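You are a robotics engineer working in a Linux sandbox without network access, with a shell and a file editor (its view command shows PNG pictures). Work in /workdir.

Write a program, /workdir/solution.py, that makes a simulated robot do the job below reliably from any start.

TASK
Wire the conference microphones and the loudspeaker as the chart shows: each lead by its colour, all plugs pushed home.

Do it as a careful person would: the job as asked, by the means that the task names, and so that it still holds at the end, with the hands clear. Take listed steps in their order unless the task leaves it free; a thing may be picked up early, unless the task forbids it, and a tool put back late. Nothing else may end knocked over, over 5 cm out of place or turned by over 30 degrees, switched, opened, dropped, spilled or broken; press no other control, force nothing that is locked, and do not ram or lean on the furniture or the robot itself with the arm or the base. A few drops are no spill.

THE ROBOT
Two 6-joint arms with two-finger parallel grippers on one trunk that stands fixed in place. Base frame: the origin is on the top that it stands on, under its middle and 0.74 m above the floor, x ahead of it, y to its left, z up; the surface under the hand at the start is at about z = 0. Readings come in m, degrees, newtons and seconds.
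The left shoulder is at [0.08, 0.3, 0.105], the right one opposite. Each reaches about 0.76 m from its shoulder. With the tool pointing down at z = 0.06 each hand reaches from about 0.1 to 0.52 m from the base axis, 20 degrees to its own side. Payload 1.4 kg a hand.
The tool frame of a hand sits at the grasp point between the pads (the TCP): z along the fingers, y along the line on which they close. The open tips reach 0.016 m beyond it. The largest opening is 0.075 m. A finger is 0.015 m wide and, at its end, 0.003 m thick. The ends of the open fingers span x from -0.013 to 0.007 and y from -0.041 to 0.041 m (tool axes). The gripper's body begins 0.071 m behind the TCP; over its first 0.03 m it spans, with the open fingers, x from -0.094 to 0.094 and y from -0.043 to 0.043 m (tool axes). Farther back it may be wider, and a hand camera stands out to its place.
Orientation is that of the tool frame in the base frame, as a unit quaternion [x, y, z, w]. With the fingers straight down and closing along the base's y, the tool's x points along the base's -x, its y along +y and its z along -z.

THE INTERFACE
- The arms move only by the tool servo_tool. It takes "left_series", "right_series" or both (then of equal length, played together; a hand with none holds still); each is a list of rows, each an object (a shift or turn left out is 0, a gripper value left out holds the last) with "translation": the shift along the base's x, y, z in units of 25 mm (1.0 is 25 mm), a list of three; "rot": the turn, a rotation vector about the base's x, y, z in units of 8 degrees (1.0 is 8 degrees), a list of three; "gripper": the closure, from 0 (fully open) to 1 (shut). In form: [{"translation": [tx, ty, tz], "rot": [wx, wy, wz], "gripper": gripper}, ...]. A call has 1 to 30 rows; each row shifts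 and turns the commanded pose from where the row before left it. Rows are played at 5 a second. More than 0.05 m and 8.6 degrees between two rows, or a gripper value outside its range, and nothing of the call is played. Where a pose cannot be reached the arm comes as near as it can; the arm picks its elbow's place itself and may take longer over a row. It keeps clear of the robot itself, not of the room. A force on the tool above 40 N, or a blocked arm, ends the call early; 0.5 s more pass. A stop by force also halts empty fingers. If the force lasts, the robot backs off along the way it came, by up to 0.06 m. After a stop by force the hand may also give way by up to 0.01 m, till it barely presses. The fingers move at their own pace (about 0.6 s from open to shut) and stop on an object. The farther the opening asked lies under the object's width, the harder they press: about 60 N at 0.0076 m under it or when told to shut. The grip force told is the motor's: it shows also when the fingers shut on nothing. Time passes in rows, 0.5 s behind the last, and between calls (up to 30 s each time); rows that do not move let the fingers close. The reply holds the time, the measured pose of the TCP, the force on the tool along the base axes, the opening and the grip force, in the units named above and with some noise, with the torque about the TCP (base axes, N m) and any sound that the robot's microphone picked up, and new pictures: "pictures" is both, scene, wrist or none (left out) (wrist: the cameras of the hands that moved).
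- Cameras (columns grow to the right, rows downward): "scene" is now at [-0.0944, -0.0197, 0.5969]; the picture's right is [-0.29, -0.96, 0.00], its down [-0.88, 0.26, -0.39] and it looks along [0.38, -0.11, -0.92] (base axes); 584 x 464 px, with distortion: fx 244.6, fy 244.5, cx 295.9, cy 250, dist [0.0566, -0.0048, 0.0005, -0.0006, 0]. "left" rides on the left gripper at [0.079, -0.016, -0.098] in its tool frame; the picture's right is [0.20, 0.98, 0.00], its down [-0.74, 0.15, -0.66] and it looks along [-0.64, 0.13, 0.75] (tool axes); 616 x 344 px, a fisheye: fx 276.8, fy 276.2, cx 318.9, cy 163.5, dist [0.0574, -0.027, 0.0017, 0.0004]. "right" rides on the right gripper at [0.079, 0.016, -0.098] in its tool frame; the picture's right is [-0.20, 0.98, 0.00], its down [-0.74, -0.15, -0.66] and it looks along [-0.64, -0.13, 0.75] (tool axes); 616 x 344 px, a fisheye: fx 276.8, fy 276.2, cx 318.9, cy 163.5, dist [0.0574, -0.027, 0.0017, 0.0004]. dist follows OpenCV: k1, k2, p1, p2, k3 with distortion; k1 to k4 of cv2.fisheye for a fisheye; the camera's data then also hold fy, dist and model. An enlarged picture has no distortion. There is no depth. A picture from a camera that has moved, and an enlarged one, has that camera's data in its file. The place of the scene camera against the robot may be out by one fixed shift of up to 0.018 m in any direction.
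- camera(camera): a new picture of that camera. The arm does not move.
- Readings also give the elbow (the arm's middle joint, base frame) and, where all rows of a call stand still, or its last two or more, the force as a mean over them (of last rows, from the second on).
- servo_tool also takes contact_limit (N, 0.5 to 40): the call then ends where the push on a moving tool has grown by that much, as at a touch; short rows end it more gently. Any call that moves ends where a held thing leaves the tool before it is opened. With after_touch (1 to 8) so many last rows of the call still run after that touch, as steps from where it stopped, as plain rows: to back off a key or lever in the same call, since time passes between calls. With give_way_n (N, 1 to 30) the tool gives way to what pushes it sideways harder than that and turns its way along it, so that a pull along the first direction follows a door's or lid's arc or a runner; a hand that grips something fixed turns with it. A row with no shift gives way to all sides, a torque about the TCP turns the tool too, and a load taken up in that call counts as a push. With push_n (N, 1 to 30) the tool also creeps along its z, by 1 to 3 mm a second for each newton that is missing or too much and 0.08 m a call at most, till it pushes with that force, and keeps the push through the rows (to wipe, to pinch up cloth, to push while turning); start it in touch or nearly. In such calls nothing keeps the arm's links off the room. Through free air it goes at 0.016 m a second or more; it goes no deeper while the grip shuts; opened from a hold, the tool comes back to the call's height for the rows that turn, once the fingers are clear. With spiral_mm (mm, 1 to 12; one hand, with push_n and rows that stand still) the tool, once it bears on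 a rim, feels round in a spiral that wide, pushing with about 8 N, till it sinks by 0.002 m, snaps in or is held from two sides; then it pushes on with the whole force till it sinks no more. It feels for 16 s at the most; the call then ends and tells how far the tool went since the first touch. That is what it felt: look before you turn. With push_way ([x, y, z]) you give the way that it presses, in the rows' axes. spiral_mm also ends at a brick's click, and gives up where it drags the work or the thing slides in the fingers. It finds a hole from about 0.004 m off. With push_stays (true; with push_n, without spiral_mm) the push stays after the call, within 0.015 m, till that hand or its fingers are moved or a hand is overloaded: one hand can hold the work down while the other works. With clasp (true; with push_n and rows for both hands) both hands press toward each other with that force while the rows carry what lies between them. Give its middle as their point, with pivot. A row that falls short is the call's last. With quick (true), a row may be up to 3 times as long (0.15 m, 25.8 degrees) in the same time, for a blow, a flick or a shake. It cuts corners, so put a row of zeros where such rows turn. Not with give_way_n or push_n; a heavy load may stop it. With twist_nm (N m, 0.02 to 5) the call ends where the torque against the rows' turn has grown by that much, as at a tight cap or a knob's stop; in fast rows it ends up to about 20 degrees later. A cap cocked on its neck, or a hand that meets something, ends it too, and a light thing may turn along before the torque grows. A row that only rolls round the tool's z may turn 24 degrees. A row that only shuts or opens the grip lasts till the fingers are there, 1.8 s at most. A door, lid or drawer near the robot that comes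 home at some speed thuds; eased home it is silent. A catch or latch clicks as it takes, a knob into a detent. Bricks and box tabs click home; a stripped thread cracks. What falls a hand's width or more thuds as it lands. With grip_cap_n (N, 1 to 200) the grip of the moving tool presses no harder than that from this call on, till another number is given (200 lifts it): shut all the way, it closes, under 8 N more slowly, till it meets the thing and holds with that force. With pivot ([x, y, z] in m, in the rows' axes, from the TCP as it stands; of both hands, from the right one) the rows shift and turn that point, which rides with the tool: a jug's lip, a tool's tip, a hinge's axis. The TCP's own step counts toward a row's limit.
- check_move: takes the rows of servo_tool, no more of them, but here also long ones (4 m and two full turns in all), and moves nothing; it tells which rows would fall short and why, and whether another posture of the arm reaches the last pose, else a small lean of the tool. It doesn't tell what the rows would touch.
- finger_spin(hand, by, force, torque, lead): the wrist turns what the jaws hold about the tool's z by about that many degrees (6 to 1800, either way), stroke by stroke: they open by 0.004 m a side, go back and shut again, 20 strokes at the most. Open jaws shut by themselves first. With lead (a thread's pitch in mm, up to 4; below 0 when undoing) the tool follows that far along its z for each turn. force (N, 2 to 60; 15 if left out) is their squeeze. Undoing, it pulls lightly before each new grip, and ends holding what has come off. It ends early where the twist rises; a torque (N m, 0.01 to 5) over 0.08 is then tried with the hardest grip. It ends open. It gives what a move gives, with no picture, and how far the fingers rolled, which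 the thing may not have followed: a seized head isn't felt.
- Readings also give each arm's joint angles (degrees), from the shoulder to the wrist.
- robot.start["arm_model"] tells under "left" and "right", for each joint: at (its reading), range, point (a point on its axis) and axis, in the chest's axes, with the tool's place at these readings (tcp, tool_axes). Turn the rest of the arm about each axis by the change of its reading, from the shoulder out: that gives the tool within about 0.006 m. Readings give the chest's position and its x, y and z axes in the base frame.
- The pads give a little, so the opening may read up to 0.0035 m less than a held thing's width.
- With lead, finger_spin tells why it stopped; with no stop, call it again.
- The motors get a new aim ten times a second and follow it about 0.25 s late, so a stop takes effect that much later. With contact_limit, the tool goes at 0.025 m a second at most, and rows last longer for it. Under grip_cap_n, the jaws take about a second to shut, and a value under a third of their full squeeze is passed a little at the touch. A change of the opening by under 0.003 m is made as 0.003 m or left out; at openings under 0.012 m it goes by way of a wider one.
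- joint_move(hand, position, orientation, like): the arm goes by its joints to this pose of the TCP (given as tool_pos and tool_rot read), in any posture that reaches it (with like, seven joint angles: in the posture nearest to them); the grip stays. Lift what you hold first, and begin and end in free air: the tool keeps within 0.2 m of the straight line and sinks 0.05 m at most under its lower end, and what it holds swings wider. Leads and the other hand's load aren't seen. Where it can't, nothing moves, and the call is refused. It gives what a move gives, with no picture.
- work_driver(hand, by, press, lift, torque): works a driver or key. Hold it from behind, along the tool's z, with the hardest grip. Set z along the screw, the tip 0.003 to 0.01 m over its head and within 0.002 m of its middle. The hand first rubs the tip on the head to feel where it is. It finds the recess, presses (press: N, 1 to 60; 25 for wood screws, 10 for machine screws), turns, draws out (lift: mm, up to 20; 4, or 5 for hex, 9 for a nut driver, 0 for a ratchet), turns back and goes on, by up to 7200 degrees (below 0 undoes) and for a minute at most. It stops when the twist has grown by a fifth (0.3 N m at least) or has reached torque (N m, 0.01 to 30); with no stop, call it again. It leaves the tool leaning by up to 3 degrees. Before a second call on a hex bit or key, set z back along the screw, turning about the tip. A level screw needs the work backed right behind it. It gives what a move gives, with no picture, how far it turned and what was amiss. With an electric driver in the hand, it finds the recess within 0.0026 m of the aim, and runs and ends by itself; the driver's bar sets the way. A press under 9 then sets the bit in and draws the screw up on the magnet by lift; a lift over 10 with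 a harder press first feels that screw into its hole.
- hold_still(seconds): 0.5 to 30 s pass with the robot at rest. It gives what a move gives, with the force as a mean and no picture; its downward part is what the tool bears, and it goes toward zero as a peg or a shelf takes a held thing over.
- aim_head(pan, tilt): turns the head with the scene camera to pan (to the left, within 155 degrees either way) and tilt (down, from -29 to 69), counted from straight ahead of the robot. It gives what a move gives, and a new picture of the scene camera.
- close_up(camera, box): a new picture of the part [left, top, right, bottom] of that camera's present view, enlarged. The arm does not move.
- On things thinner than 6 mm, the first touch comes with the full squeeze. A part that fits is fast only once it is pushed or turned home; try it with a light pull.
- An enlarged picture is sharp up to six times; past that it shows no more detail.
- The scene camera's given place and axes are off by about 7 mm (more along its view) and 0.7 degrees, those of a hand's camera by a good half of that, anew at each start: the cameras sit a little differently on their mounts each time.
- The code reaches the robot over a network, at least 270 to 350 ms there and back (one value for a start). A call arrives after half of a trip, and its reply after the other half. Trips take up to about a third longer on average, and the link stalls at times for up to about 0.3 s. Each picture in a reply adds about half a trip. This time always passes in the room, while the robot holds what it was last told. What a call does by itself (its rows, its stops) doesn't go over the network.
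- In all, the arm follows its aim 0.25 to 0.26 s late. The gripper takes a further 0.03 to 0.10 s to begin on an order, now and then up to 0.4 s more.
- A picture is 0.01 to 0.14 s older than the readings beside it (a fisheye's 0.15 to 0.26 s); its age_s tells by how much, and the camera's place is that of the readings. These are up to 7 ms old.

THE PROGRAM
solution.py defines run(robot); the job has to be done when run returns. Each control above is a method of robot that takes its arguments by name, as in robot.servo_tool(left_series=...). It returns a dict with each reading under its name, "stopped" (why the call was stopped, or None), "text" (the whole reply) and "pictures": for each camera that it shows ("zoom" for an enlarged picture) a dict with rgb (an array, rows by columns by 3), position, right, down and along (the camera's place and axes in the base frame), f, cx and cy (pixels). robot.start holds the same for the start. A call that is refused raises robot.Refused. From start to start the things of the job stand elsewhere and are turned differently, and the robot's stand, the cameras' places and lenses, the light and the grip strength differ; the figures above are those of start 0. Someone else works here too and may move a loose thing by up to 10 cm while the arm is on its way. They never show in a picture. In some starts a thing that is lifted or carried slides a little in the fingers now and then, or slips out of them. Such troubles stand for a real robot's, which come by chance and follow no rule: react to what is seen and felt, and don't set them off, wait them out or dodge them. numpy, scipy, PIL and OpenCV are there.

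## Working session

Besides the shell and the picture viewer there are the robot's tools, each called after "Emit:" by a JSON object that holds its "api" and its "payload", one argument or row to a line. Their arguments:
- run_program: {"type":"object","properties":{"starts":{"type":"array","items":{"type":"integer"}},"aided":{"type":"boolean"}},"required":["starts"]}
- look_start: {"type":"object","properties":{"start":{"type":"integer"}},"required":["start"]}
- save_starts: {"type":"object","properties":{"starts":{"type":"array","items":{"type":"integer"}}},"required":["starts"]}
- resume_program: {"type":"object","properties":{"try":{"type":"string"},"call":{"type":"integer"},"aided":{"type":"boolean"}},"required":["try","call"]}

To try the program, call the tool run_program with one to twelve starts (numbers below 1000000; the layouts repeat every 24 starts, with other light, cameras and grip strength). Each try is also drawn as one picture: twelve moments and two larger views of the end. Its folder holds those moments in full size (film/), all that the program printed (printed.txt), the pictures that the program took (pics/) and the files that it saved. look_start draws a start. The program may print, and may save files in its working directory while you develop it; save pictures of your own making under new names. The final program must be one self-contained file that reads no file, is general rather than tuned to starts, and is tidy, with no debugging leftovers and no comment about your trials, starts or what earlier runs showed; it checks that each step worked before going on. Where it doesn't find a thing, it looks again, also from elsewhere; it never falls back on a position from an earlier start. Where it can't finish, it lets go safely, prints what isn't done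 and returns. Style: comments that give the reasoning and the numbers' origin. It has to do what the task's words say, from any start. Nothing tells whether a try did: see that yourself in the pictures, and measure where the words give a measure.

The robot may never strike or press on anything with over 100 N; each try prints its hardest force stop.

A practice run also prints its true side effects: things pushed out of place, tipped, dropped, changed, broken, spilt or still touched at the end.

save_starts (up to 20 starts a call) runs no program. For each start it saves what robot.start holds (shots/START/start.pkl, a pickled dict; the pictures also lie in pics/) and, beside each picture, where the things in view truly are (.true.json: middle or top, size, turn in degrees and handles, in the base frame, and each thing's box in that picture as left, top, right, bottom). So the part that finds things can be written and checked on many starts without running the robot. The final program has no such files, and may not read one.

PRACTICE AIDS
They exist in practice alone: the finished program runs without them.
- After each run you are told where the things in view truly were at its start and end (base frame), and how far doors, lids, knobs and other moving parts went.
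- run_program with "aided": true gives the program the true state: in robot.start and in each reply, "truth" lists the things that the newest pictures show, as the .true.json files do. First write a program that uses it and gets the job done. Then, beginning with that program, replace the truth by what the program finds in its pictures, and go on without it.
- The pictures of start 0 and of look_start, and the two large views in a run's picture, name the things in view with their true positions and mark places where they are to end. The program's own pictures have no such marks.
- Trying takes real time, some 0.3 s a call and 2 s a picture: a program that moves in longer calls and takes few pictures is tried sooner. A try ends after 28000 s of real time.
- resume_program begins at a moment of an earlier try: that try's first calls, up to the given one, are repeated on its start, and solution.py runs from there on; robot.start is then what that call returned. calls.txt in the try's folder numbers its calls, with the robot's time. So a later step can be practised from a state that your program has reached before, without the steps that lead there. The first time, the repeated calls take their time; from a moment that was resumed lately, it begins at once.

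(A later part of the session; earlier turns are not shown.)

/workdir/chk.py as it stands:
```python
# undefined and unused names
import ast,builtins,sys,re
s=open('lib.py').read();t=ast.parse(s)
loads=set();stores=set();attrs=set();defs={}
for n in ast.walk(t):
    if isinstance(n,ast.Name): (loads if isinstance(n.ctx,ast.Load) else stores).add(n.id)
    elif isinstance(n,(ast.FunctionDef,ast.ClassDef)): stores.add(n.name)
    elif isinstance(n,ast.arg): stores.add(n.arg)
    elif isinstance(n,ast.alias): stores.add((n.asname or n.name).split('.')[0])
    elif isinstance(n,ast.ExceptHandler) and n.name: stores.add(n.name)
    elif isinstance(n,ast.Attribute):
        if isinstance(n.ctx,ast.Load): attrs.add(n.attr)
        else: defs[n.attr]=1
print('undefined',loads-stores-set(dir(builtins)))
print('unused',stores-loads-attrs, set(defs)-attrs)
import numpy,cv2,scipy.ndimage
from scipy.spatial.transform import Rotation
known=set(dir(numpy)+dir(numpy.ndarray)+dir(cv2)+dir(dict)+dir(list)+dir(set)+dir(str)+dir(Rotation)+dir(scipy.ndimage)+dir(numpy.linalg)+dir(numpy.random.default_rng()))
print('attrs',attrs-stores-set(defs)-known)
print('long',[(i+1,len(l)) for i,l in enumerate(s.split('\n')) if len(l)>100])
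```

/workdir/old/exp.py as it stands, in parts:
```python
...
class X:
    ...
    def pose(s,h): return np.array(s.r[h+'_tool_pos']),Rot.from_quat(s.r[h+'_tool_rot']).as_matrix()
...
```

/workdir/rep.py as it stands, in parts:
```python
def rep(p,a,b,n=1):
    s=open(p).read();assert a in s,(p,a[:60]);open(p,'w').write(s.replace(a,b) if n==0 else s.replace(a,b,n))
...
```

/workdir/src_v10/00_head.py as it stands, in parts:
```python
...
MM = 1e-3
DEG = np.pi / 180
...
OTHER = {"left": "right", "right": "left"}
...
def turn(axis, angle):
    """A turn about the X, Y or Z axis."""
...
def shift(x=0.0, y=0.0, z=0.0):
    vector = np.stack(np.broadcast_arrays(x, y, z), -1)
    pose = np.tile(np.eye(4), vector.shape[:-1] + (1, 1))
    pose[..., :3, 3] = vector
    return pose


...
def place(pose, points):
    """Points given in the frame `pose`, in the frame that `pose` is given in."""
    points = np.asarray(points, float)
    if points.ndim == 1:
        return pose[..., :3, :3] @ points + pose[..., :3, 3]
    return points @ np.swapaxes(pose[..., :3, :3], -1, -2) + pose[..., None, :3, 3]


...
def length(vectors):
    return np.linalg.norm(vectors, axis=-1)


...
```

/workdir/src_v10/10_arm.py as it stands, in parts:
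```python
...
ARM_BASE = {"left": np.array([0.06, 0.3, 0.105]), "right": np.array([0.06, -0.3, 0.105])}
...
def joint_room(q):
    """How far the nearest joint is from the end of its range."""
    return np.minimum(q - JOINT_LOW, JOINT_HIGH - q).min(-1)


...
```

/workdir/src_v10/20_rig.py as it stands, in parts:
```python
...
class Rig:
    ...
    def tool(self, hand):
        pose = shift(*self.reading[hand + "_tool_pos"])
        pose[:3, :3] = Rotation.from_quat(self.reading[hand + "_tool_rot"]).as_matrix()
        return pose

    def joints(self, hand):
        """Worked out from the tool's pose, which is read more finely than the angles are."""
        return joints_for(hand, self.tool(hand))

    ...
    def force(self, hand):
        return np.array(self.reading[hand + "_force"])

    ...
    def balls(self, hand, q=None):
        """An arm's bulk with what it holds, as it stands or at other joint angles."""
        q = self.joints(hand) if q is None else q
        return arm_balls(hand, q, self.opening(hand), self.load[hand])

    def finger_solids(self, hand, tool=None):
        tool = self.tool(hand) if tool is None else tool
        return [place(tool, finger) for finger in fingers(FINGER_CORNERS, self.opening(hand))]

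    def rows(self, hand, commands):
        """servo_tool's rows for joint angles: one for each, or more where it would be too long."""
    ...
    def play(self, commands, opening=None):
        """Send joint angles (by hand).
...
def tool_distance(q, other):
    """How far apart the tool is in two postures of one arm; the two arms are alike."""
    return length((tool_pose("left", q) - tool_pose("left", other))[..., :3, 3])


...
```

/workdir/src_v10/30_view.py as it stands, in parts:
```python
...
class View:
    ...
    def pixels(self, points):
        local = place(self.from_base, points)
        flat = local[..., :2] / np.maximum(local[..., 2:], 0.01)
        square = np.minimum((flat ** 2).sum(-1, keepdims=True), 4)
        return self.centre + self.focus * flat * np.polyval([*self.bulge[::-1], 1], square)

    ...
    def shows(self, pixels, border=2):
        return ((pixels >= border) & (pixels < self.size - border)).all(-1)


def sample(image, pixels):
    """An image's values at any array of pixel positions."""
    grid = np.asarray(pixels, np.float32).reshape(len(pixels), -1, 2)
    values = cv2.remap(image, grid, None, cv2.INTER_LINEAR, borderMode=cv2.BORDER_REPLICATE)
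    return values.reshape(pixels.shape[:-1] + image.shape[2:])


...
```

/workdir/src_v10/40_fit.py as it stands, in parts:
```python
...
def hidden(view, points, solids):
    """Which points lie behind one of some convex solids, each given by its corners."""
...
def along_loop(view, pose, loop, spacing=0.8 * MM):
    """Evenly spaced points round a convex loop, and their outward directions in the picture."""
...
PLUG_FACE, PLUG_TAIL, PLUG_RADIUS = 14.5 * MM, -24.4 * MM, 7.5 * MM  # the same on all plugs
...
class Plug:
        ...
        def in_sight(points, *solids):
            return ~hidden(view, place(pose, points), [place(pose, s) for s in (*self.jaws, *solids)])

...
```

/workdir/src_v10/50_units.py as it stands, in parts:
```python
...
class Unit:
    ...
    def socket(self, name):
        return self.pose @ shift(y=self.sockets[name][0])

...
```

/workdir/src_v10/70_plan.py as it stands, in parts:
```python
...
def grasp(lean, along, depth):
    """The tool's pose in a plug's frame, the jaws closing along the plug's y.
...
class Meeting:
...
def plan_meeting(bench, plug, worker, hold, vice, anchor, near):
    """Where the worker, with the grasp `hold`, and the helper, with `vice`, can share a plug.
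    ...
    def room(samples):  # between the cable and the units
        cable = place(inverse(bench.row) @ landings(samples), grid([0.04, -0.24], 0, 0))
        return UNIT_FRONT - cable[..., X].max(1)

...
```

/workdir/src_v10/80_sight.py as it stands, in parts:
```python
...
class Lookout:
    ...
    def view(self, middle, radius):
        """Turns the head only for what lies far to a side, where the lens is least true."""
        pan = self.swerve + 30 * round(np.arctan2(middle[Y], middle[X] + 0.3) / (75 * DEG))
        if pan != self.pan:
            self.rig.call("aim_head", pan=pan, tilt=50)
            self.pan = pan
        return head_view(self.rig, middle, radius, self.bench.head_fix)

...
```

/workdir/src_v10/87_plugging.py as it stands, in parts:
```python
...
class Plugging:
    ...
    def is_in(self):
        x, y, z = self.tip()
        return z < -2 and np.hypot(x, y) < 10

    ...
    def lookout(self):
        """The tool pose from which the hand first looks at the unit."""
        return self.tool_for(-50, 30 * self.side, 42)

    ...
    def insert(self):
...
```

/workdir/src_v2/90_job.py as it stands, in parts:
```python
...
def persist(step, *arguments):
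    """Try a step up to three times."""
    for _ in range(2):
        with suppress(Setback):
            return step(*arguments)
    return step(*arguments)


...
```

```bash
cd /workdir && show(){ echo "--- $1:$2"; sed -n "$(( $2 - 3 > 0 ? $2 - 3 : 1 )),$(( $2 + 4 ))p" $1; }; awk 'length>100{print FILENAME" "FNR}' src/*.py | while read f n; do show $f $n; done
```

```text
--- src/20_rig.py:108
                self.told.update((hand, self.joints(hand)) for hand in commands)
                raise Setback(trouble)
        for hand in commands:
            if tool_distance(self.told[hand], self.joints(hand)) > 0.08 and self.force(hand)[Z] < 5.5:
                self.told[hand] = self.joints(hand)

    def ways(self, hand, path):
        """Which way (-1, 0, 1) each joint turns in each step of a path."""
--- src/20_rig.py:125
        """
        ways = {hand: self.ways(hand, path) for hand, path in paths.items()}
        leading = {hand: paths[hand] + ways[hand] * self.lag[hand] for hand in paths}
        self.play({hand: [*q, q[-1], q[-1], paths[hand][-1]] for hand, q in leading.items()}, opening)
        for hand, path in paths.items():
            missing = (path[-1] - self.joints(hand)) * (not self.touches(hand))
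            self.told[hand] = self.told[hand] - 0.4 * np.clip(missing, -2 * DEG, 2 * DEG)
            lag = self.lag[hand] + 0.4 * ways[hand][-1] * np.clip(missing, -0.3 * DEG, 0.3 * DEG)
--- src/20_rig.py:151
        return self.opening(hand)

    def stroke(self, hand, tools, point, forces):
        """Move through tool poses, a row for each, while a point on the tool presses with forces."""
        path = joints_for(hand, tools)
        commands = path + self.ways(hand, path) * self.lag[hand]
        commands += [force_lead(hand, q, point, force) for q, force in zip(path, forces)]
        self.play({hand: [*commands, commands[-1], commands[-1]]})
--- src/20_rig.py:158
        self.play({hand: [*commands, commands[-1], commands[-1]]})

    def press(self, hand, point, force, like):
        """Press down with a point on the tool, and turn about it till the tool stands `like` a pose.

        The robot takes an arm for blocked once a joint is 14 degrees behind its command, as the
        wrist of a leaning hand soon is.  Pushing a little along the lean takes load off the wrist.
        """
--- src/40_fit.py:8
@dataclass
class Fit:
    pose: np.ndarray
    support: float  # the share of the visible outline that lies on a fitting edge; less if little shows

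    def merit(self, guess):
        """Chance fits are many, so the further one is from the guess, the better it has to be."""
        return self.support - 2 * gap(self.pose, guess)[0]
--- src/40_fit.py:228
    def outline(self, view, pose):
        """Points on the outlines of body, boot and nose, their normals, and which are painted."""
        def in_sight(points, *solids):
            return ~hidden(view, place(pose, points), [place(pose, s) for s in (*self.jaws, *solids)])

        parts = [self.body, self.boot, self.nose]
        hulls = [cv2.convexHull(np.float32(view.pixels(place(pose, part))), returnPoints=False)
                 for part in parts]
--- src/40_fit.py:240
        for part, loop in zip(parts, loops):
            points, normals = along_loop(view, pose, loop)
            outside = view.pixels(place(pose, points)) + 2 * normals
            free = in_sight(points) & (points[:, X] > PLUG_TAIL + 0.1 * MM)  # the cable goes on there
            for other, other_loop in zip(parts, loops):
                # Where two parts overlap, only the step between metal and paint shows.
                if other is not part and (part if nose_on else other) is not self.nose:
                    free &= ~within(outside, view.pixels(place(pose, other_loop)))
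--- src/50_units.py:74


def plate_likeness(view, frame, xs, ys):
    """For a millimetre grid on a level: how much lighter than hole and surround a plate would be."""
    pixels = view.pixels(place(frame, grid(xs, ys, 0)))
    light = np.log(cv2.GaussianBlur(sample(view.rgb, pixels).sum(-1), (0, 0), 0.8) + 9)

    def ring(radius):
--- src/55_chart.py:24
        pieces = []
        for unit, middle in zip(self.units, self.middles):
            loop = rounded_loop(CHART_BOX_HEIGHT / MM, CHART_SCALE * unit.width / MM, 4)
            points, normals = along_loop(view, pose, place(shift(y=middle) @ turn(Y, 90 * DEG), loop),
                                         6 * MM)
            pieces.append((points, normals, np.full(len(points), True)))
        return tuple(np.concatenate(piece) for piece in zip(*pieces))

--- src/55_chart.py:45

        def under_sockets(ys, zs):
            strip = grid(0, ys, zs).reshape(-1, 3) * MM
            return sample(view.rgb, view.pixels(place(fit.pose @ shift(y=np.array(sockets)), strip)))

        wiring = {}
        for colour in COLOURS:
            if colour == "white":  # it shows best on its short way across the dark box
--- src/60_bench.py:9
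GOOSENECK = np.array([(77, 0, z, 7) for z in range(5, 120, 16)]
                     + [(72, 0, 135, 7), (66, 0, 152, 7), (56, 0, 178, 16)]) * MM
TOWER = np.array([(32, -52, 0), (92, 52, 110)]) * MM
# Balls that the arms keep out of where they can.  A wrist may be 0.03 m from where it is read, and a
# cable between two plugs that are in loops up to some 0.12 m over their sockets.
BERTHS = {"microphone": np.array([(56, 0, 178, 50)]) * MM,
          "tower": np.array([(62, -25, 85, 75), (62, 25, 85, 75)]) * MM,
          "loop": np.array([(-10, 0, 95, 70)]) * MM}
--- src/60_bench.py:38
        self.found_home = {}  # those that a hand has found home -> the pops heard till then
        self.leads = dict.fromkeys(COLOURS, np.zeros((0, 3)))  # points on them where they lie about
        self.arms = []  # the balls of arms that stand in the way
        self.whim = 0  # chance in the plans' costs, so that a way that has failed is not tried for ever

    def vary(self):
        self.whim = min(self.whim + 1, 4)

--- src/60_bench.py:132
        nodes = np.tensordot(mix, np.broadcast_arrays(start, goal, *high), 1)
        nodes[..., 0] = mix[:, :2] @ ends[..., 0] / mix[:, :2].sum(1, keepdims=True)
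        nodes += RANDOM.normal(size=nodes.shape) * RANDOM.uniform(0, 20 * DEG, (len(mix), 1, 1))
        nodes = np.vstack([ends, nodes[free(nodes) & (joint_room(nodes).min(-1) > 2 * DEG)][:count]])
        levers = [0.4, 0.4, 0.35, 0.25, 0.2, 0.08]  # of the joints, in metres
        weighted = (nodes * levers).reshape(len(nodes), -1)
        legs = length(weighted[:, None] - weighted) ** power + 0.01  # short legs are oftener free
        for _ in range(count):
--- src/70_plan.py:2
# ------------------------------------------------------------------------------------------------
# Choosing grips and places.  Many choices are drawn up, each gets a cost, and the cheapest is taken.
# ------------------------------------------------------------------------------------------------

# From where a hand first looks, in its tool frame: the arms may be 0.03 m off, and against each
# other 0.045 m.  The shift to the camera's side keeps the goal near the middle of the picture.
--- src/70_plan.py:129


def plan_pick(bench, hand, plug, pose, onward):
    """The best way for a hand to pick up a plug; `onward` gives the cost of going on with each part.

    On the body, leans round 20 degrees leave the nose free for the other hand; those round 165 are
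    the same with the hand turned about.  On the nose, leans round -25 and 210 leave the body free.
    """
--- src/80_sight.py:69
        return view

    def review(self, unit):
        """Strike off the plugs that are no longer in a unit, and note how proud the others stand."""
        bench, view = self.bench, self.follow(unit)
        for key, colour in list(bench.plugged.items()):
            if view and key[0] == unit.name:
                seated = bench.socket(key) @ SEATED
--- src/80_sight.py:76
                seated = bench.socket(key) @ SEATED
                fit = reduce(clearly_better, (
                    fit_outline(view, Plug(colour), shift(z=rise * MM) @ seated,
                                (0.3, 1, 5, 1, 1, 1), 4 * MM, axes=unit.pose) for rise in (0, 6, 12)))
                bench.rises[key] = (fit.pose - seated)[Z, 3]
                if fit.support < 0.45:  # an empty socket gives up to 0.4, a plug over 0.6
                    del bench.plugged[key]

--- src/85_hands.py:37
    # -- moving ----------------------------------------------------------------------------------

    def fold(self, hand):
        """Lift a hand from where it starts and fold the arm, before anything is known of the room."""
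        rig = self.rig
        tool, q = rig.tool(hand), rig.joints(hand)
        out = length(tool[:2, 3] - ARM_BASE[hand][:2])
        rig.visit(hand, [rest_joints(q[0], out, min(tool[Z, 3] + 0.06, 0.3), 12 * DEG),
--- src/85_hands.py:297
        return pick.part

    def pass_to(self, taker, part, plan):
        """One hand takes the plug from the other; `plan` gives the meeting for the giver's grasp."""
        rig, giver = self.rig, OTHER[taker]

        def meet():
            self.check_grip(giver)
--- src/87_plugging.py:53
        view = hand_view(rig, hand, 0.45, 0.15)
        self.hands.check_hold(hand, view)
        pose = rig.tool(hand) @ self.hands.held[hand]
        covers = [*rig.finger_solids(hand), place(pose, self.plug.body), place(pose, self.plug.nose)]
        guesses = (guesses_round(view, unit.pose, range(-36, 37, 12), (0, -5, 5)) if first
                   else guesses_round(view, unit.pose, (0, -7, 7)))
        doubt = (20, 20, 20, 4, 4, 4)
        rough = locate(view, unit, guesses, doubt, 0.04 if first else 0.015, covers).pose
--- src/87_plugging.py:68
    def stroke(self, *stops):
        """Move through stops: (row, x, y, z, tilt, newtons toward the back, newtons upward)."""
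        rows, *columns = np.array(stops).T
        x, y, z, tilt, *forces = (np.interp(np.arange(rows[-1]) + 1, rows, each) for each in columns)
        with suppress(Setback):  # the next look shows how far it got
            self.rig.stroke(self.hand, self.tool_for(x, y, z, tilt), self.point(),
                            np.transpose(forces) @ self.unit.pose[:3, [X, Z]].T)

--- src/87_plugging.py:113
                self.press(force, tilt)

    def is_home(self):
        """A plug that has not been heard to snap is pulled: it comes out again unless it is home."""
        self.rig.relax(self.hand)
        if self.rig.snaps > self.snaps:
            return True
        self.withdraw()
--- src/87_plugging.py:162
            self.bench.found_home[self.key] = self.rig.pops
        except Setback:
            self.bench.found_home.pop(self.key, None)
            if not self.is_in():  # else it is pushed again later: carrying it off would drag the unit
                raise
        self.bench.plugged[self.key] = self.plug.colour

    def leave(self):
--- src/90_job.py:29
    def empty_sockets(self, worker):
        """That nearer the helper comes first: the hands will have to meet within a cable of it."""
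        return sorted((key for key in self.sockets if key not in self.bench.plugged),
                      key=lambda key: length(self.bench.socket(key)[:3, 3] - ARM_BASE[OTHER[worker]]))

    def pick_up(self, poses, onward):
        """Pick up one of some plugs; `onward` gives the cost of going on, by hand and part."""
        def plan(hand, pose):
--- src/90_job.py:46
        return pick.hand, part

    def fetch(self):
        """Bring a plug into a hand that reaches the sockets, gripped for plugging; gives that hand."""
        bench, hands, plug = self.bench, self.hands, self.plug
        costs = {hand: bench.whim * RANDOM.random() + sum(plan_plugging(bench, hand, plug, key)[0]
                                                          for key in self.empty_sockets(hand))
                 for hand in HANDS}
--- src/90_job.py:52
                                                          for key in self.empty_sockets(hand))
                 for hand in HANDS}
        detour = DETOUR + min(costs.values())
        poses = persist(self.lookout.loose_plugs, plug, self.front, 2 if hands.anchor is None else 1,
                        recover=self.lookout.change_view)
        hand, part = self.pick_up(poses, {
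            hand: {"body": min(costs[hand], detour), "nose": costs[OTHER[hand]] + 1, "boot": detour}
            for hand in HANDS})
--- src/90_job.py:71
    def meeting(self, worker, vice, roll=0):
        """Where the worker can take a plug for plugging from the helper's grasp, the `vice`."""
        hold = turn(X, roll) @ self.final_grasp(worker)
        return plan_meeting(self.bench, self.plug, worker, hold, vice, self.hands.anchor, self.front)

    def regrip(self, worker):
        """The worker, who holds a plug by its body, has the helper hold it and takes it anew."""
        hands, final = self.hands, self.final_grasp(worker)
--- src/90_job.py:156
        self.hands.rest(worker)

    def plug_last(self, worker):
        """Not if the other plug may have come out: it could then not be drawn from among the units."""
        if self.rig.pops > self.pops:
            raise Setback("a plug has been heard to come out")
        key, = self.empty_sockets(worker)
```

```bash
cd /workdir && cat > /tmp/tidy1.py <<'E'
import sys; sys.path.insert(0,'/workdir')
from rep import *
rep('src/20_rig.py','''            if tool_distance(self.told[hand], self.joints(hand)) > 0.08 and self.force(hand)[Z] < 5.5:
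                self.told[hand] = self.joints(hand)
''','''            q = self.joints(hand)
            if tool_distance(self.told[hand], q) > 0.08 and self.force(hand)[Z] < 5.5:
                self.told[hand] = q
''')
rep('src/20_rig.py','''        self.play({hand: [*q, q[-1], q[-1], paths[hand][-1]] for hand, q in leading.items()}, opening)
''','''        self.play({hand: [*q, q[-1], q[-1], paths[hand][-1]] for hand, q in leading.items()},
                  opening)
''')
rep('src/20_rig.py','"""Move through tool poses, a row for each, while a point on the tool presses with forces."""','"""Move through tool poses, a row for each, pressing with a point on the tool."""')
rep('src/20_rig.py','"""Press down with a point on the tool, and turn about it till the tool stands `like` a pose.','"""Press down with a point on the tool, and turn about it to stand `like` a pose.')
rep('src/40_fit.py','''    support: float  # the share of the visible outline that lies on a fitting edge; less if little shows
''','''    # The share of the visible outline that lies on a fitting edge; less if little of it shows.
    support: float
''')
rep('src/40_fit.py','''            return ~hidden(view, place(pose, points), [place(pose, s) for s in (*self.jaws, *solids)])
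''','''            covers = [place(pose, solid) for solid in (*self.jaws, *solids)]
            return ~hidden(view, place(pose, points), covers)
''')
rep('src/40_fit.py','''            free = in_sight(points) & (points[:, X] > PLUG_TAIL + 0.1 * MM)  # the cable goes on there
''','''            # The tail has no outline: the cable goes on there.
            free = in_sight(points) & (points[:, X] > PLUG_TAIL + 0.1 * MM)
''')
rep('src/50_units.py','"""For a millimetre grid on a level: how much lighter than hole and surround a plate would be."""','"""For a level millimetre grid: how much lighter than hole and surround a plate would be."""')
rep('src/55_chart.py','''            points, normals = along_loop(view, pose, place(shift(y=middle) @ turn(Y, 90 * DEG), loop),
                                         6 * MM)
''','''            loop = place(shift(y=middle) @ turn(Y, 90 * DEG), loop)
            points, normals = along_loop(view, pose, loop, 6 * MM)
''')
rep('src/55_chart.py','''            return sample(view.rgb, view.pixels(place(fit.pose @ shift(y=np.array(sockets)), strip)))
''','''            points = place(fit.pose @ shift(y=np.array(sockets)), strip)
            return sample(view.rgb, view.pixels(points))
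''')
rep('src/60_bench.py','''# Balls that the arms keep out of where they can.  A wrist may be 0.03 m from where it is read, and a
# cable between two plugs''','''# Balls that the arms keep out of where they can.  A wrist may be 0.03 m from where it is read, and
# a cable between two plugs''')
rep('src/60_bench.py',"# chance in the plans' costs, so that a way that has failed is not tried for ever","# chance in the plans' costs, so that a failed way is not tried for ever")
rep('src/60_bench.py','''        nodes = np.vstack([ends, nodes[free(nodes) & (joint_room(nodes).min(-1) > 2 * DEG)][:count]])
''','''        usable = free(nodes) & (joint_room(nodes).min(-1) > 2 * DEG)
        nodes = np.vstack([ends, nodes[usable][:count]])
''')
rep('src/70_plan.py','# Choosing grips and places.  Many choices are drawn up, each gets a cost, and the cheapest is taken.','# Choosing grips and places.  Many choices are drawn up, each with a cost; the cheapest is taken.')
rep('src/70_plan.py','"""The best way for a hand to pick up a plug; `onward` gives the cost of going on with each part.','"""The best way for a hand to pick up a plug; `onward` gives the cost of going on, by part.')
rep('src/80_sight.py','"""Strike off the plugs that are no longer in a unit, and note how proud the others stand."""','"""Strike off the plugs that have left a unit, and note how proud the others stand."""')
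rep('src/80_sight.py','''                                (0.3, 1, 5, 1, 1, 1), 4 * MM, axes=unit.pose) for rise in (0, 6, 12)))
''','''                                (0.3, 1, 5, 1, 1, 1), 4 * MM, axes=unit.pose)
                    for rise in (0, 6, 12)))
''')
rep('src/85_hands.py','"""Lift a hand from where it starts and fold the arm, before anything is known of the room."""','"""Lift a hand from where it starts and fold the arm, before the room is known."""')
rep('src/85_hands.py','''"""One hand takes the plug from the other; `plan` gives the meeting for the giver's grasp."""''','''"""A hand takes the plug from the other; `plan` gives a meeting for the giver's grasp."""''')
rep('src/87_plugging.py','''        covers = [*rig.finger_solids(hand), place(pose, self.plug.body), place(pose, self.plug.nose)]
''','''        covers = [*rig.finger_solids(hand),
                  place(pose, self.plug.body), place(pose, self.plug.nose)]
''')
rep('src/87_plugging.py','''        x, y, z, tilt, *forces = (np.interp(np.arange(rows[-1]) + 1, rows, each) for each in columns)
''','''        all_rows = np.arange(rows[-1]) + 1
        x, y, z, tilt, *forces = (np.interp(all_rows, rows, each) for each in columns)
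''')
rep('src/87_plugging.py','"""A plug that has not been heard to snap is pulled: it comes out again unless it is home."""','"""A plug that was not heard to snap is pulled: it comes out again unless it is home."""')
rep('src/87_plugging.py','''            if not self.is_in():  # else it is pushed again later: carrying it off would drag the unit
''','''            # A plug that is in is pushed again later: carrying it off would drag the unit.
            if not self.is_in():
''')
rep('src/90_job.py','''        return sorted((key for key in self.sockets if key not in self.bench.plugged),
                      key=lambda key: length(self.bench.socket(key)[:3, 3] - ARM_BASE[OTHER[worker]]))
''','''        helper_base = ARM_BASE[OTHER[worker]]
        return sorted((key for key in self.sockets if key not in self.bench.plugged),
                      key=lambda key: length(self.bench.socket(key)[:3, 3] - helper_base))
''')
rep('src/90_job.py','"""Bring a plug into a hand that reaches the sockets, gripped for plugging; gives that hand."""','"""Get a plug into a hand that reaches the sockets, held for plugging; gives that hand."""')
rep('src/90_job.py','''        poses = persist(self.lookout.loose_plugs, plug, self.front, 2 if hands.anchor is None else 1,
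                        recover=self.lookout.change_view)
''','''        count = 2 if hands.anchor is None else 1
        poses = persist(self.lookout.loose_plugs, plug, self.front, count,
                        recover=self.lookout.change_view)
''')
rep('src/90_job.py','''        return plan_meeting(self.bench, self.plug, worker, hold, vice, self.hands.anchor, self.front)
''','''        return plan_meeting(self.bench, self.plug, worker, hold, vice,
                            self.hands.anchor, self.front)
''')
rep('src/90_job.py','"""Not if the other plug may have come out: it could then not be drawn from among the units."""','"""Not if the other plug may be out: it could then not be drawn from among the units."""')
E
python /tmp/tidy1.py && awk 'length>100{print FILENAME":"FNR": "$0}' src/*.py; grep -n -A12 "^def sample" src/30_view.py; sed -n 85,115p src/20_rig.py
```

```text
43:def sample(image, pixels):
44-    """An image's values at any array of pixel positions."""
45-    grid = np.asarray(pixels, np.float32).reshape(len(pixels), -1, 2)
46-    values = cv2.remap(image, grid, None, cv2.INTER_LINEAR, borderMode=cv2.BORDER_REPLICATE)
47-    return values.reshape(pixels.shape[:-1] + image.shape[2:])
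48-
49-
50-def head_view(rig, point, radius, fix=np.eye(4)):
51-    """An enlarged picture of the head camera that shows `radius` metres round a point."""
52-    wide = View(rig.cameras["scene"], fix)
53-    half = np.clip(radius * wide.scale(point), 20, 0.45 * wide.size[Y])
54-    middle = np.clip(wide.pixels(point), half, wide.size - half)
55-    box = np.r_[middle - half, middle + half].tolist()
                for a, b in zip(poses, poses[1:])]

    def play(self, commands, opening=None):
        """Send joint angles (by hand).

        The robot aims an arm that it has cut short at where it stands.  It does so without telling
        after a peak of force behind the last row.  Then a command that is far ahead, which would
        show as a press of 8 N or more, leaves only the joints' friction.
        """
        series = {hand + "_series": self.rows(hand, each) for hand, each in commands.items()}
        count = max(map(len, series.values()))
        for rows in series.values():
            rows += [{"translation": [0, 0, 0]}] * (count - len(rows))
            if opening is not None:
                rows[0]["gripper"] = 1 - opening / FULL_OPENING
        for first in range(0, count, 30):
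            reply = self.call("servo_tool", **{name: rows[first:first + 30]
                                               for name, rows in series.items()})
            trouble = reply["stopped"] or " ".join(name for name in reply if "out of reach" in name)
            if trouble:
                self.told.update((hand, self.joints(hand)) for hand in commands)
                raise Setback(trouble)
        for hand in commands:
            q = self.joints(hand)
            if tool_distance(self.told[hand], q) > 0.08 and self.force(hand)[Z] < 5.5:
                self.told[hand] = q

    def ways(self, hand, path):
        """Which way (-1, 0, 1) each joint turns in each step of a path."""
        steps = np.diff(np.vstack([self.joints(hand), path]), axis=0)
        return np.where(np.abs(steps) > 0.01 * DEG, np.sign(steps), 0)
```

```bash
cd /workdir && python - <<'E'
from rep import *
rep('src/30_view.py','''    grid = np.asarray(pixels, np.float32).reshape(len(pixels), -1, 2)
    values = cv2.remap(image, grid, None,''','''    table = np.asarray(pixels, np.float32).reshape(len(pixels), -1, 2)
    values = cv2.remap(image, table, None,''')
E
./build.sh && python chk.py; diff <(cat lib_049.py) lib.py | grep -c '^[<>]'; sed -n 1,480p solution.py
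```

```text
undefined set()
unused {'_', '__init__'} set()
attrs {'product', 'fun', 'default_rng', 'equations', 'Refused', 'query'}
long []
80
"""Wire the conference set as its chart shows.

The plugs lie flat on the table and have to go into their sockets nose down, their wide side
running from front to back.  A hand that has picked a plug off the table cannot hold it so without
its wrist meeting the goosenecks, so both hands work on each lead.  One of them (the worker) does
the plugging, and the other (the helper) holds plugs by the nose for it:

    1. one plug is picked up and passed to and fro, till the worker has it from behind;
    2. the worker lifts the lead clear of the others and lays it out straight;
    3. the helper picks up the other plug and carries it along;
    4. the worker comes at the first socket from the front and pushes its plug home;
    5. it takes the other plug from the helper and pushes that home too.

The arms' readings are off by millimetres and degrees, and a socket leaves half a millimetre of
play.  The head camera therefore only says roughly where things are.  Each grip and each insertion
is steered by the hand's own camera, which sees the fingers and the goal in one picture.

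Lengths are in metres, angles in radians, poses are 4 x 4 matrices in the base frame.
"""
import itertools
from collections import Counter
from contextlib import suppress
from copy import copy
from dataclasses import dataclass, replace
from functools import partial, reduce

import cv2
import numpy as np
from scipy import ndimage
from scipy.optimize import least_squares
from scipy.sparse.csgraph import dijkstra
from scipy.spatial import ConvexHull, cKDTree
from scipy.spatial.transform import Rotation

MM = 1e-3
DEG = np.pi / 180
X, Y, Z = 0, 1, 2
UP = np.array([0.0, 0.0, 1.0])
HANDS = ("left", "right")
OTHER = {"left": "right", "right": "left"}
RANDOM = np.random.default_rng(0)


class Setback(Exception):
    """A step did not work; the caller tidies up and tries again."""


def persist(step, *arguments, tries=3, recover=lambda: None):
    """Try a step till it works, but only so often."""
    for _ in range(tries - 1):
        with suppress(Setback):
            return step(*arguments)
        recover()
    return step(*arguments)


# ------------------------------------------------------------------------------------------------
# Poses.  Where it makes sense these take arrays, so that many poses are worked out at once.
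# ------------------------------------------------------------------------------------------------

def turn(axis, angle):
    """A turn about the X, Y or Z axis."""
    pose = np.tile(np.eye(4), np.shape(angle) + (1, 1))
    i, j = (axis + 1) % 3, (axis + 2) % 3
    pose[..., i, i] = pose[..., j, j] = np.cos(angle)
    pose[..., j, i] = np.sin(angle)
    pose[..., i, j] = -np.sin(angle)
    return pose


def shift(x=0.0, y=0.0, z=0.0):
    vector = np.stack(np.broadcast_arrays(x, y, z), -1)
    pose = np.tile(np.eye(4), vector.shape[:-1] + (1, 1))
    pose[..., :3, 3] = vector
    return pose


def inverse(pose):
    return np.linalg.inv(pose)


def place(pose, points):
    """Points given in the frame `pose`, in the frame that `pose` is given in."""
    points = np.asarray(points, float)
    if points.ndim == 1:
        return pose[..., :3, :3] @ points + pose[..., :3, 3]
    return points @ np.swapaxes(pose[..., :3, :3], -1, -2) + pose[..., None, :3, 3]


def from_vector(vector):
    """The pose for six numbers: a shift and a rotation vector."""
    pose = shift(*vector[:3])
    pose[:3, :3] = Rotation.from_rotvec(vector[3:]).as_matrix()
    return pose


def to_vector(pose):
    return np.r_[pose[:3, 3], Rotation.from_matrix(pose[:3, :3]).as_rotvec()]


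def gap(pose, other):
    """The distance and the angle between two poses."""
    vector = to_vector(inverse(pose) @ other)
    return length(vector[:3]), length(vector[3:])


def heading(pose):
    """Which way a pose's x axis points, seen from above."""
    return np.arctan2(pose[..., Y, X], pose[..., X, X])


def wrap(angle):
    return (angle + np.pi) % (2 * np.pi) - np.pi


def length(vectors):
    return np.linalg.norm(vectors, axis=-1)


def ramp(value, low, high):
    """0 at `low`, 1 at `high`, level beyond them."""
    return np.clip((value - low) / (high - low), 0, 1)


def choices(*values):
    """All combinations of some values, as one array for each."""
    return np.array(list(itertools.product(*values)), float).T


def grid(xs, ys, zs):
    """All points with these coordinates; a single number adds no dimension."""
    return np.squeeze(np.stack(np.meshgrid(xs, ys, zs, indexing="ij"), -1))


# ------------------------------------------------------------------------------------------------
# The arms' geometry.  Lengths and joint ranges are those of robot.start["arm_model"], restated for
# six angles: base yaw, shoulder, elbow and wrist pitch, wrist sway, roll about the fingers.
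# ------------------------------------------------------------------------------------------------

ARM_BASE = {"left": np.array([0.06, 0.3, 0.105]), "right": np.array([0.06, -0.3, 0.105])}
SWAY, ROLL = 4, 5
SHOULDER, UPPER_ARM, FOREARM, WRIST_LINK = 0.02, 0.264, 0.25224, 0.074
FOREARM_BEND = 13.76 * DEG
WRIST_TO_TOOL = turn(Y, np.pi) @ shift(0.044, 0, 0.1663)
JOINT_LOW = np.array([-148, -88, 20, -88, -88, -118]) * DEG  # the elbow is kept short of straight
JOINT_HIGH = np.array([148, 118, 175, 88, 88, 118]) * DEG


def links(hand, q):
    """The frames of the six links, each with its origin on its joint's axis, and of the tool."""
    q = np.moveaxis(q, -1, 0)
    steps = [shift(*ARM_BASE[hand]) @ turn(Z, q[0]),
             shift(x=SHOULDER) @ turn(Y, q[1]),
             shift(z=UPPER_ARM) @ turn(Y, q[2] - FOREARM_BEND),
             shift(z=FOREARM) @ turn(Y, q[3] + FOREARM_BEND - np.pi),
             shift(z=-WRIST_LINK) @ turn(X, q[4]),
             turn(Z, q[5]),
             WRIST_TO_TOOL]
    return list(itertools.accumulate(steps, np.matmul))


def tool_pose(hand, q):
    return links(hand, q)[-1]


def joints_for(hand, tool):
    """The joint angles for a tool pose, elbow up.  Out of reach, the elbow comes out straight."""
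    wrist = tool @ inverse(WRIST_TO_TOOL)
    x, y, z = np.moveaxis(wrist[..., :3, 3] - ARM_BASE[hand], -1, 0)
    yaw = np.arctan2(y, x)
    axes = turn(Z, -yaw) @ wrist
    pitch = np.arctan2(axes[..., X, Z], axes[..., Z, Z])
    sway = np.arcsin(np.clip(-axes[..., Y, Z], -1, 1))
    roll = np.arctan2(axes[..., Y, X], axes[..., Y, Y])
    out = np.hypot(x, y) - SHOULDER + WRIST_LINK * np.sin(pitch)
    up = z + WRIST_LINK * np.cos(pitch)
    cosine = (out ** 2 + up ** 2 - UPPER_ARM ** 2 - FOREARM ** 2) / (2 * UPPER_ARM * FOREARM)
    bend = np.arccos(np.clip(cosine, -1, 1))
    shoulder = np.arctan2(out, up) - np.arctan2(FOREARM * np.sin(bend),
                                                UPPER_ARM + FOREARM * np.cos(bend))
    elbow = bend + FOREARM_BEND
    return np.stack([yaw, shoulder, elbow, wrap(pitch + np.pi - shoulder - elbow), sway, roll], -1)


def joint_room(q):
    """How far the nearest joint is from the end of its range."""
    return np.minimum(q - JOINT_LOW, JOINT_HIGH - q).min(-1)


def nearest_joints(hand, tool):
    """Joint angles for a tool pose; near the end of a joint's range the tool may have to lean."""
    low, high = JOINT_LOW + 2 * DEG, JOINT_HIGH - 2 * DEG
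    result = least_squares(lambda q: to_vector(inverse(tool) @ tool_pose(hand, q))
                           / np.repeat([3 * MM, 15 * DEG], 3),
                           np.clip(joints_for(hand, tool), low, high), bounds=(low, high))
    if length(result.fun) > 1:
        raise Setback(f"the {hand} arm does not reach")
    return result.x


def jacobian(hand, q, point):
    """How a point that rides on the tool shifts (3 rows) and turns (3 rows) with each joint."""
    frames = np.array(links(hand, q)[:6])
    axes = frames[range(6), :3, [Z, Y, Y, Y, X, Z]]
    return np.hstack([np.cross(axes, point - frames[:, :3, 3]), axes]).T


# The arm's bulk as balls (x, y, z, radius in mm) by link: the hand from the robot's description,
# the rest as measured in the head camera's pictures.
ARM_BALLS = {
    0: [(0, 0, 0, 60)],
    1: [(0, 0, z, 48) for z in (60, 130, 200, 264)],
    2: [(-35, 0, 60, 48), (-30, 0, 110, 42), (-20, 0, 160, 40), (-10, 0, 210, 40)],
    3: [(0, 0, 0, 46), (35, 0, -35, 36), (38, 0, -74, 38)],
}
HAND_BALLS = np.array([(-44, 0, -166, 38), (-44, 0, -125, 36), (87, 0, -107, 32), (50, 0, -115, 16),
                       (15, 0, -120, 18), (-85, -20, -72, 20), (-85, 20, -72, 20)]
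                      + [(x, y, -88, 22) for x in (-76, -44, -12) for y in (-25, 25)]) * MM
# A finger is a wedge; y counts outward from its pad.  Its edge on the camera's side runs along the
# tool's z, the other slants back at 45 degrees.
FINGER_BALLS = np.array([(3, 1.5, 14, 2), (-4, 1.5, 14, 2), (2, 2.5, 7, 3), (-9, 2.5, 7, 3),
                         (1, 4, -3, 4.5), (-17, 4, -3, 4.5), (0, 5, -16, 6), (-14, 5, -16, 6),
                         (-28, 5, -16, 6), (-4, 6, -34, 10), (-38, 6, -32, 10), (-8, 9, -56, 14),
                         (-48, 9, -50, 14), (-66, 10, -66, 14)]) * MM
FINGER_CORNERS = np.array([(x, y, z) for xs, ys, z in (((-5, 5), (0, 3), 16),
                                                       ((-80, 7), (0, 24), -71))
                           for x in xs for y in ys]) * MM
TIPS = shift(z=0.016)  # the middle between the fingertips
NO_LOAD = np.zeros((0, 4))


def fingers(points, opening):
    """Points on one finger, as they lie on each of the two in the tool frame."""
    return [(points[:, :3] + [0, opening / 2, 0]) * [1, side, 1] for side in (1, -1)]


def hand_balls(opening, load=NO_LOAD):
    """The balls for a hand and what it holds, in the tool frame."""
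    return np.vstack([HAND_BALLS, load] + [np.c_[finger, FINGER_BALLS[:, 3]]
                                           for finger in fingers(FINGER_BALLS, opening)])


def gather(groups):
    """The centres and the radii of some groups of balls, each given with its frame."""
    return (np.concatenate([place(frame, balls[:, :3]) for frame, balls in groups], -2),
            np.concatenate([balls[:, 3] for _, balls in groups]))


def arm_balls(hand, q, opening, load=NO_LOAD):
    frames = links(hand, q)
    return gather([(frames[link], np.array(balls) * MM) for link, balls in ARM_BALLS.items()]
                  + [(frames[-1], hand_balls(opening, load))])


def line_distance(points, start, end):
    """How far points lie from the stretch between two others."""
    start, way = start[..., None, :], (end - start)[..., None, :]
    share = np.clip(((points - start) * way).sum(-1) / (way ** 2).sum(-1), 0, 1)
    return length(points - start - share[..., None] * way)


def line_clearance(tool, start, end):
    """How far a gripper's body and its camera keep from the stretch between two points."""
    return (line_distance(place(tool, HAND_BALLS[:, :3]), start, end) - HAND_BALLS[:, 3]).min(-1)


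def foot_clearance(tool):
    """The robot keeps its hands 0.075 m from the axes of the arms' feet."""
    return np.min([line_clearance(tool, base * [1, 1, 0], base) - 0.075
                   for base in ARM_BASE.values()], 0)


def ball_clearance(balls, others):
    """The narrowest gap between two sets of balls."""
    (a, a_radii), (b, b_radii) = balls, others
    square = ((a ** 2).sum(-1)[..., :, None] + (b ** 2).sum(-1)[..., None, :]
              - 2 * a @ np.swapaxes(b, -1, -2))
    return (np.sqrt(np.abs(square)) - a_radii[..., :, None] - b_radii[..., None, :]).min((-1, -2))


def box_distance(points, pose, half):
    """How far points lie outside a box (below 0: inside)."""
    beyond = np.abs(place(inverse(pose), points)) - half
    return length(np.maximum(beyond, 0)) + np.minimum(beyond.max(-1), 0)


# ------------------------------------------------------------------------------------------------
# Driving the arms
# ------------------------------------------------------------------------------------------------

FULL_OPENING = 0.075
ROW_SHIFT, ROW_TURN = 0.025, 8 * DEG  # the units of servo_tool's rows
LONGEST_ROW = (0.048, 8.4 * DEG)
# Measured on the arms: a sliding joint trails its command by this much, through friction ...
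JOINT_LAG = np.array([0.45, 1.35, 1.05, 1.05, 1.25, 0.75]) * DEG
# ... and a blocked one presses with this many N m for each radian that the command lies ahead.
JOINT_STIFFNESS = np.array([80, 80, 80, 10, 10, 10])


class Rig:
    """The robot with its latest readings, and the joint angles that each arm was last told."""

    def __init__(self, robot):
        self.robot = robot
        self.reading = robot.start
        self.cameras = dict(robot.start["pictures"])
        self.told = {hand: self.joints(hand) for hand in HANDS}
        self.snaps = self.pops = 0  # how often a plug has been heard to go home, and to come out
        self.lag = dict.fromkeys(HANDS, JOINT_LAG)
        self.load = {hand: NO_LOAD for hand in HANDS}  # balls in the tool frame
        self.mount = {hand: inverse(self.tool(hand)) @ View(self.cameras[hand]).pose
                      for hand in HANDS}  # the hand cameras' poses in their tool frames

    def call(self, control, **arguments):
        try:
            reply = getattr(self.robot, control)(**arguments)
        except self.robot.Refused as refusal:
            raise Setback(f"{control} was refused: {refusal}") from refusal
        if "left_tool_pos" in reply:
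            self.reading = reply
        self.cameras.update(reply["pictures"])
        heard = str(reply.get("heard"))
        self.snaps += "snap" in heard or "click" in heard
        self.pops += "pop" in heard
        return reply

    def tool(self, hand):
        pose = shift(*self.reading[hand + "_tool_pos"])
        pose[:3, :3] = Rotation.from_quat(self.reading[hand + "_tool_rot"]).as_matrix()
        return pose

    def joints(self, hand):
        """Worked out from the tool's pose, which is read more finely than the angles are."""
        return joints_for(hand, self.tool(hand))

    def opening(self, hand):
        return self.reading[hand + "_opening"]

    def grips(self, hand):
        """Whether the jaws squeeze something other than each other."""
        return self.reading[hand + "_finger_force"] > 15 and self.opening(hand) > 2 * MM

    def force(self, hand):
        return np.array(self.reading[hand + "_force"])

    def touches(self, hand):
        """In free air, the joints' friction shows as up to some 8 N."""
        return length(self.force(hand)) > 10

    def balls(self, hand, q=None):
        """An arm's bulk with what it holds, as it stands or at other joint angles."""
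        q = self.joints(hand) if q is None else q
        return arm_balls(hand, q, self.opening(hand), self.load[hand])

    def finger_solids(self, hand, tool=None):
        tool = self.tool(hand) if tool is None else tool
        return [place(tool, finger) for finger in fingers(FINGER_CORNERS, self.opening(hand))]

    def rows(self, hand, commands):
        """servo_tool's rows for joint angles: one for each, or more where it would be too long."""
        poses = [tool_pose(hand, self.told[hand])]
        for q in np.clip(commands, JOINT_LOW, JOINT_HIGH):
            for count in itertools.count(2):
                steps = tool_pose(hand, np.linspace(self.told[hand], q, count))
                if np.all(np.array([gap(a, b) for a, b in zip(steps, steps[1:])]) < LONGEST_ROW):
                    break
            poses += list(steps[1:])
            self.told[hand] = q
        return [{"translation": ((b - a)[:3, 3] / ROW_SHIFT).tolist(),
                 "rot": (to_vector(b @ inverse(a))[3:] / ROW_TURN).tolist()}
                for a, b in zip(poses, poses[1:])]

    def play(self, commands, opening=None):
        """Send joint angles (by hand).

        The robot aims an arm that it has cut short at where it stands.  It does so without telling
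        after a peak of force behind the last row.  Then a command that is far ahead, which would
        show as a press of 8 N or more, leaves only the joints' friction.
        """
        series = {hand + "_series": self.rows(hand, each) for hand, each in commands.items()}
        count = max(map(len, series.values()))
        for rows in series.values():
            rows += [{"translation": [0, 0, 0]}] * (count - len(rows))
            if opening is not None:
                rows[0]["gripper"] = 1 - opening / FULL_OPENING
        for first in range(0, count, 30):
            reply = self.call("servo_tool", **{name: rows[first:first + 30]
                                               for name, rows in series.items()})
            trouble = reply["stopped"] or " ".join(name for name in reply if "out of reach" in name)
            if trouble:
                self.told.update((hand, self.joints(hand)) for hand in commands)
                raise Setback(trouble)
        for hand in commands:
            q = self.joints(hand)
            if tool_distance(self.told[hand], q) > 0.08 and self.force(hand)[Z] < 5.5:
                self.told[hand] = q

    def ways(self, hand, path):
        """Which way (-1, 0, 1) each joint turns in each step of a path."""
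        steps = np.diff(np.vstack([self.joints(hand), path]), axis=0)
        return np.where(np.abs(steps) > 0.01 * DEG, np.sign(steps), 0)

    def follow(self, paths, opening=None):
        """Move through free air along paths of joint angles (by hand), a row for each step.

        Each joint's command leads by its lag.  At the end the lead is taken back: the joint stays
        where friction holds it, without creeping on.  What is then still missing corrects the lag,
        and the record of what the arm was told, which drifts as the rows add up.
        """
        ways = {hand: self.ways(hand, path) for hand, path in paths.items()}
        leading = {hand: paths[hand] + ways[hand] * self.lag[hand] for hand in paths}
        self.play({hand: [*q, q[-1], q[-1], paths[hand][-1]] for hand, q in leading.items()},
                  opening)
        for hand, path in paths.items():
            missing = (path[-1] - self.joints(hand)) * (not self.touches(hand))
            self.told[hand] = self.told[hand] - 0.4 * np.clip(missing, -2 * DEG, 2 * DEG)
            lag = self.lag[hand] + 0.4 * ways[hand][-1] * np.clip(missing, -0.3 * DEG, 0.3 * DEG)
            self.lag[hand] = np.clip(lag, 0.4 * JOINT_LAG, 1.6 * JOINT_LAG)

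    def visit(self, hand, stops, pace=0.03, opening=None):
        """Go from one set of joint angles to the next, without regard to the room."""
        legs = zip([self.joints(hand), *stops], stops)
        self.follow({hand: np.vstack([joint_line(*leg, pace) for leg in legs])}, opening)

    def glide(self, hand, goal, pace=0.012, opening=None):
        """Take the tool straight to a pose, by `pace` metres a row at most."""
        start = self.tool(hand)
        vector = to_vector(inverse(start) @ tool_pose(hand, nearest_joints(hand, goal)))
        count = int(max(length(vector[:3]) / pace, length(vector[3:]) / (5 * DEG))) + 1
        tools = np.array([start @ from_vector(vector * (k + 1) / count) for k in range(count)])
        self.follow({hand: np.clip(joints_for(hand, tools), JOINT_LOW, JOINT_HIGH)}, opening)

    def grip(self, hand, opening):
        """Open or shut the fingers; gives the opening that they come to."""
        self.play({hand: [self.told[hand]] * 2}, opening)
        return self.opening(hand)

    def stroke(self, hand, tools, point, forces):
        """Move through tool poses, a row for each, pressing with a point on the tool."""
        path = joints_for(hand, tools)
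        commands = path + self.ways(hand, path) * self.lag[hand]
        commands += [force_lead(hand, q, point, force) for q, force in zip(path, forces)]
        self.play({hand: [*commands, commands[-1], commands[-1]]})

    def press(self, hand, point, force, like):
        """Press down with a point on the tool, and turn about it to stand `like` a pose.

        The robot takes an arm for blocked once a joint is 14 degrees behind its command, as the
        wrist of a leaning hand soon is.  Pushing a little along the lean takes load off the wrist.
        """
        q, tool = self.joints(hand), self.tool(hand)
        goal = joints_for(hand, shift(*place(tool, point) - place(like, point)) @ like)
        along = np.outer(np.linspace(0, 0.7, 36), tool[:3, Z] * [1, 1, 0])
        options = (goal + self.ways(hand, goal) * self.lag[hand]
                   + force_lead(hand, goal, point, force * (along - UP)))
        strain = np.abs(options - (q + goal) / 2).max(1)
        command = options[np.maximum(strain, 12.5 * DEG).argmin()]
        self.play({hand: [*np.linspace(self.told[hand], command, 4)[1:], *[command] * 3]})

    def relax(self, hand):
        self.play({hand: np.linspace(self.told[hand], self.joints(hand), 3)[1:]})


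def force_lead(hand, q, point, force):
    """How far the joints' commands must lie ahead for a point (tool frame) to exert a force."""
    return force @ jacobian(hand, q, place(tool_pose(hand, q), point))[:3] / JOINT_STIFFNESS


def tool_distance(q, other):
    """How far apart the tool is in two postures of one arm; the two arms are alike."""
    return length((tool_pose("left", q) - tool_pose("left", other))[..., :3, 3])


def joint_line(start, goal, pace, pace_angle=7 * DEG):
    """Even steps from some joint angles (of one arm or of both) to others, without the first."""
    probe = np.linspace(start, goal, 9)
    distance = tool_distance(probe[1:], probe[:-1]).sum(0).max()
    count = int(max(distance / pace, np.abs(goal - start).max() / pace_angle)) + 1
    return np.linspace(start, goal, count + 1)[1:]
```

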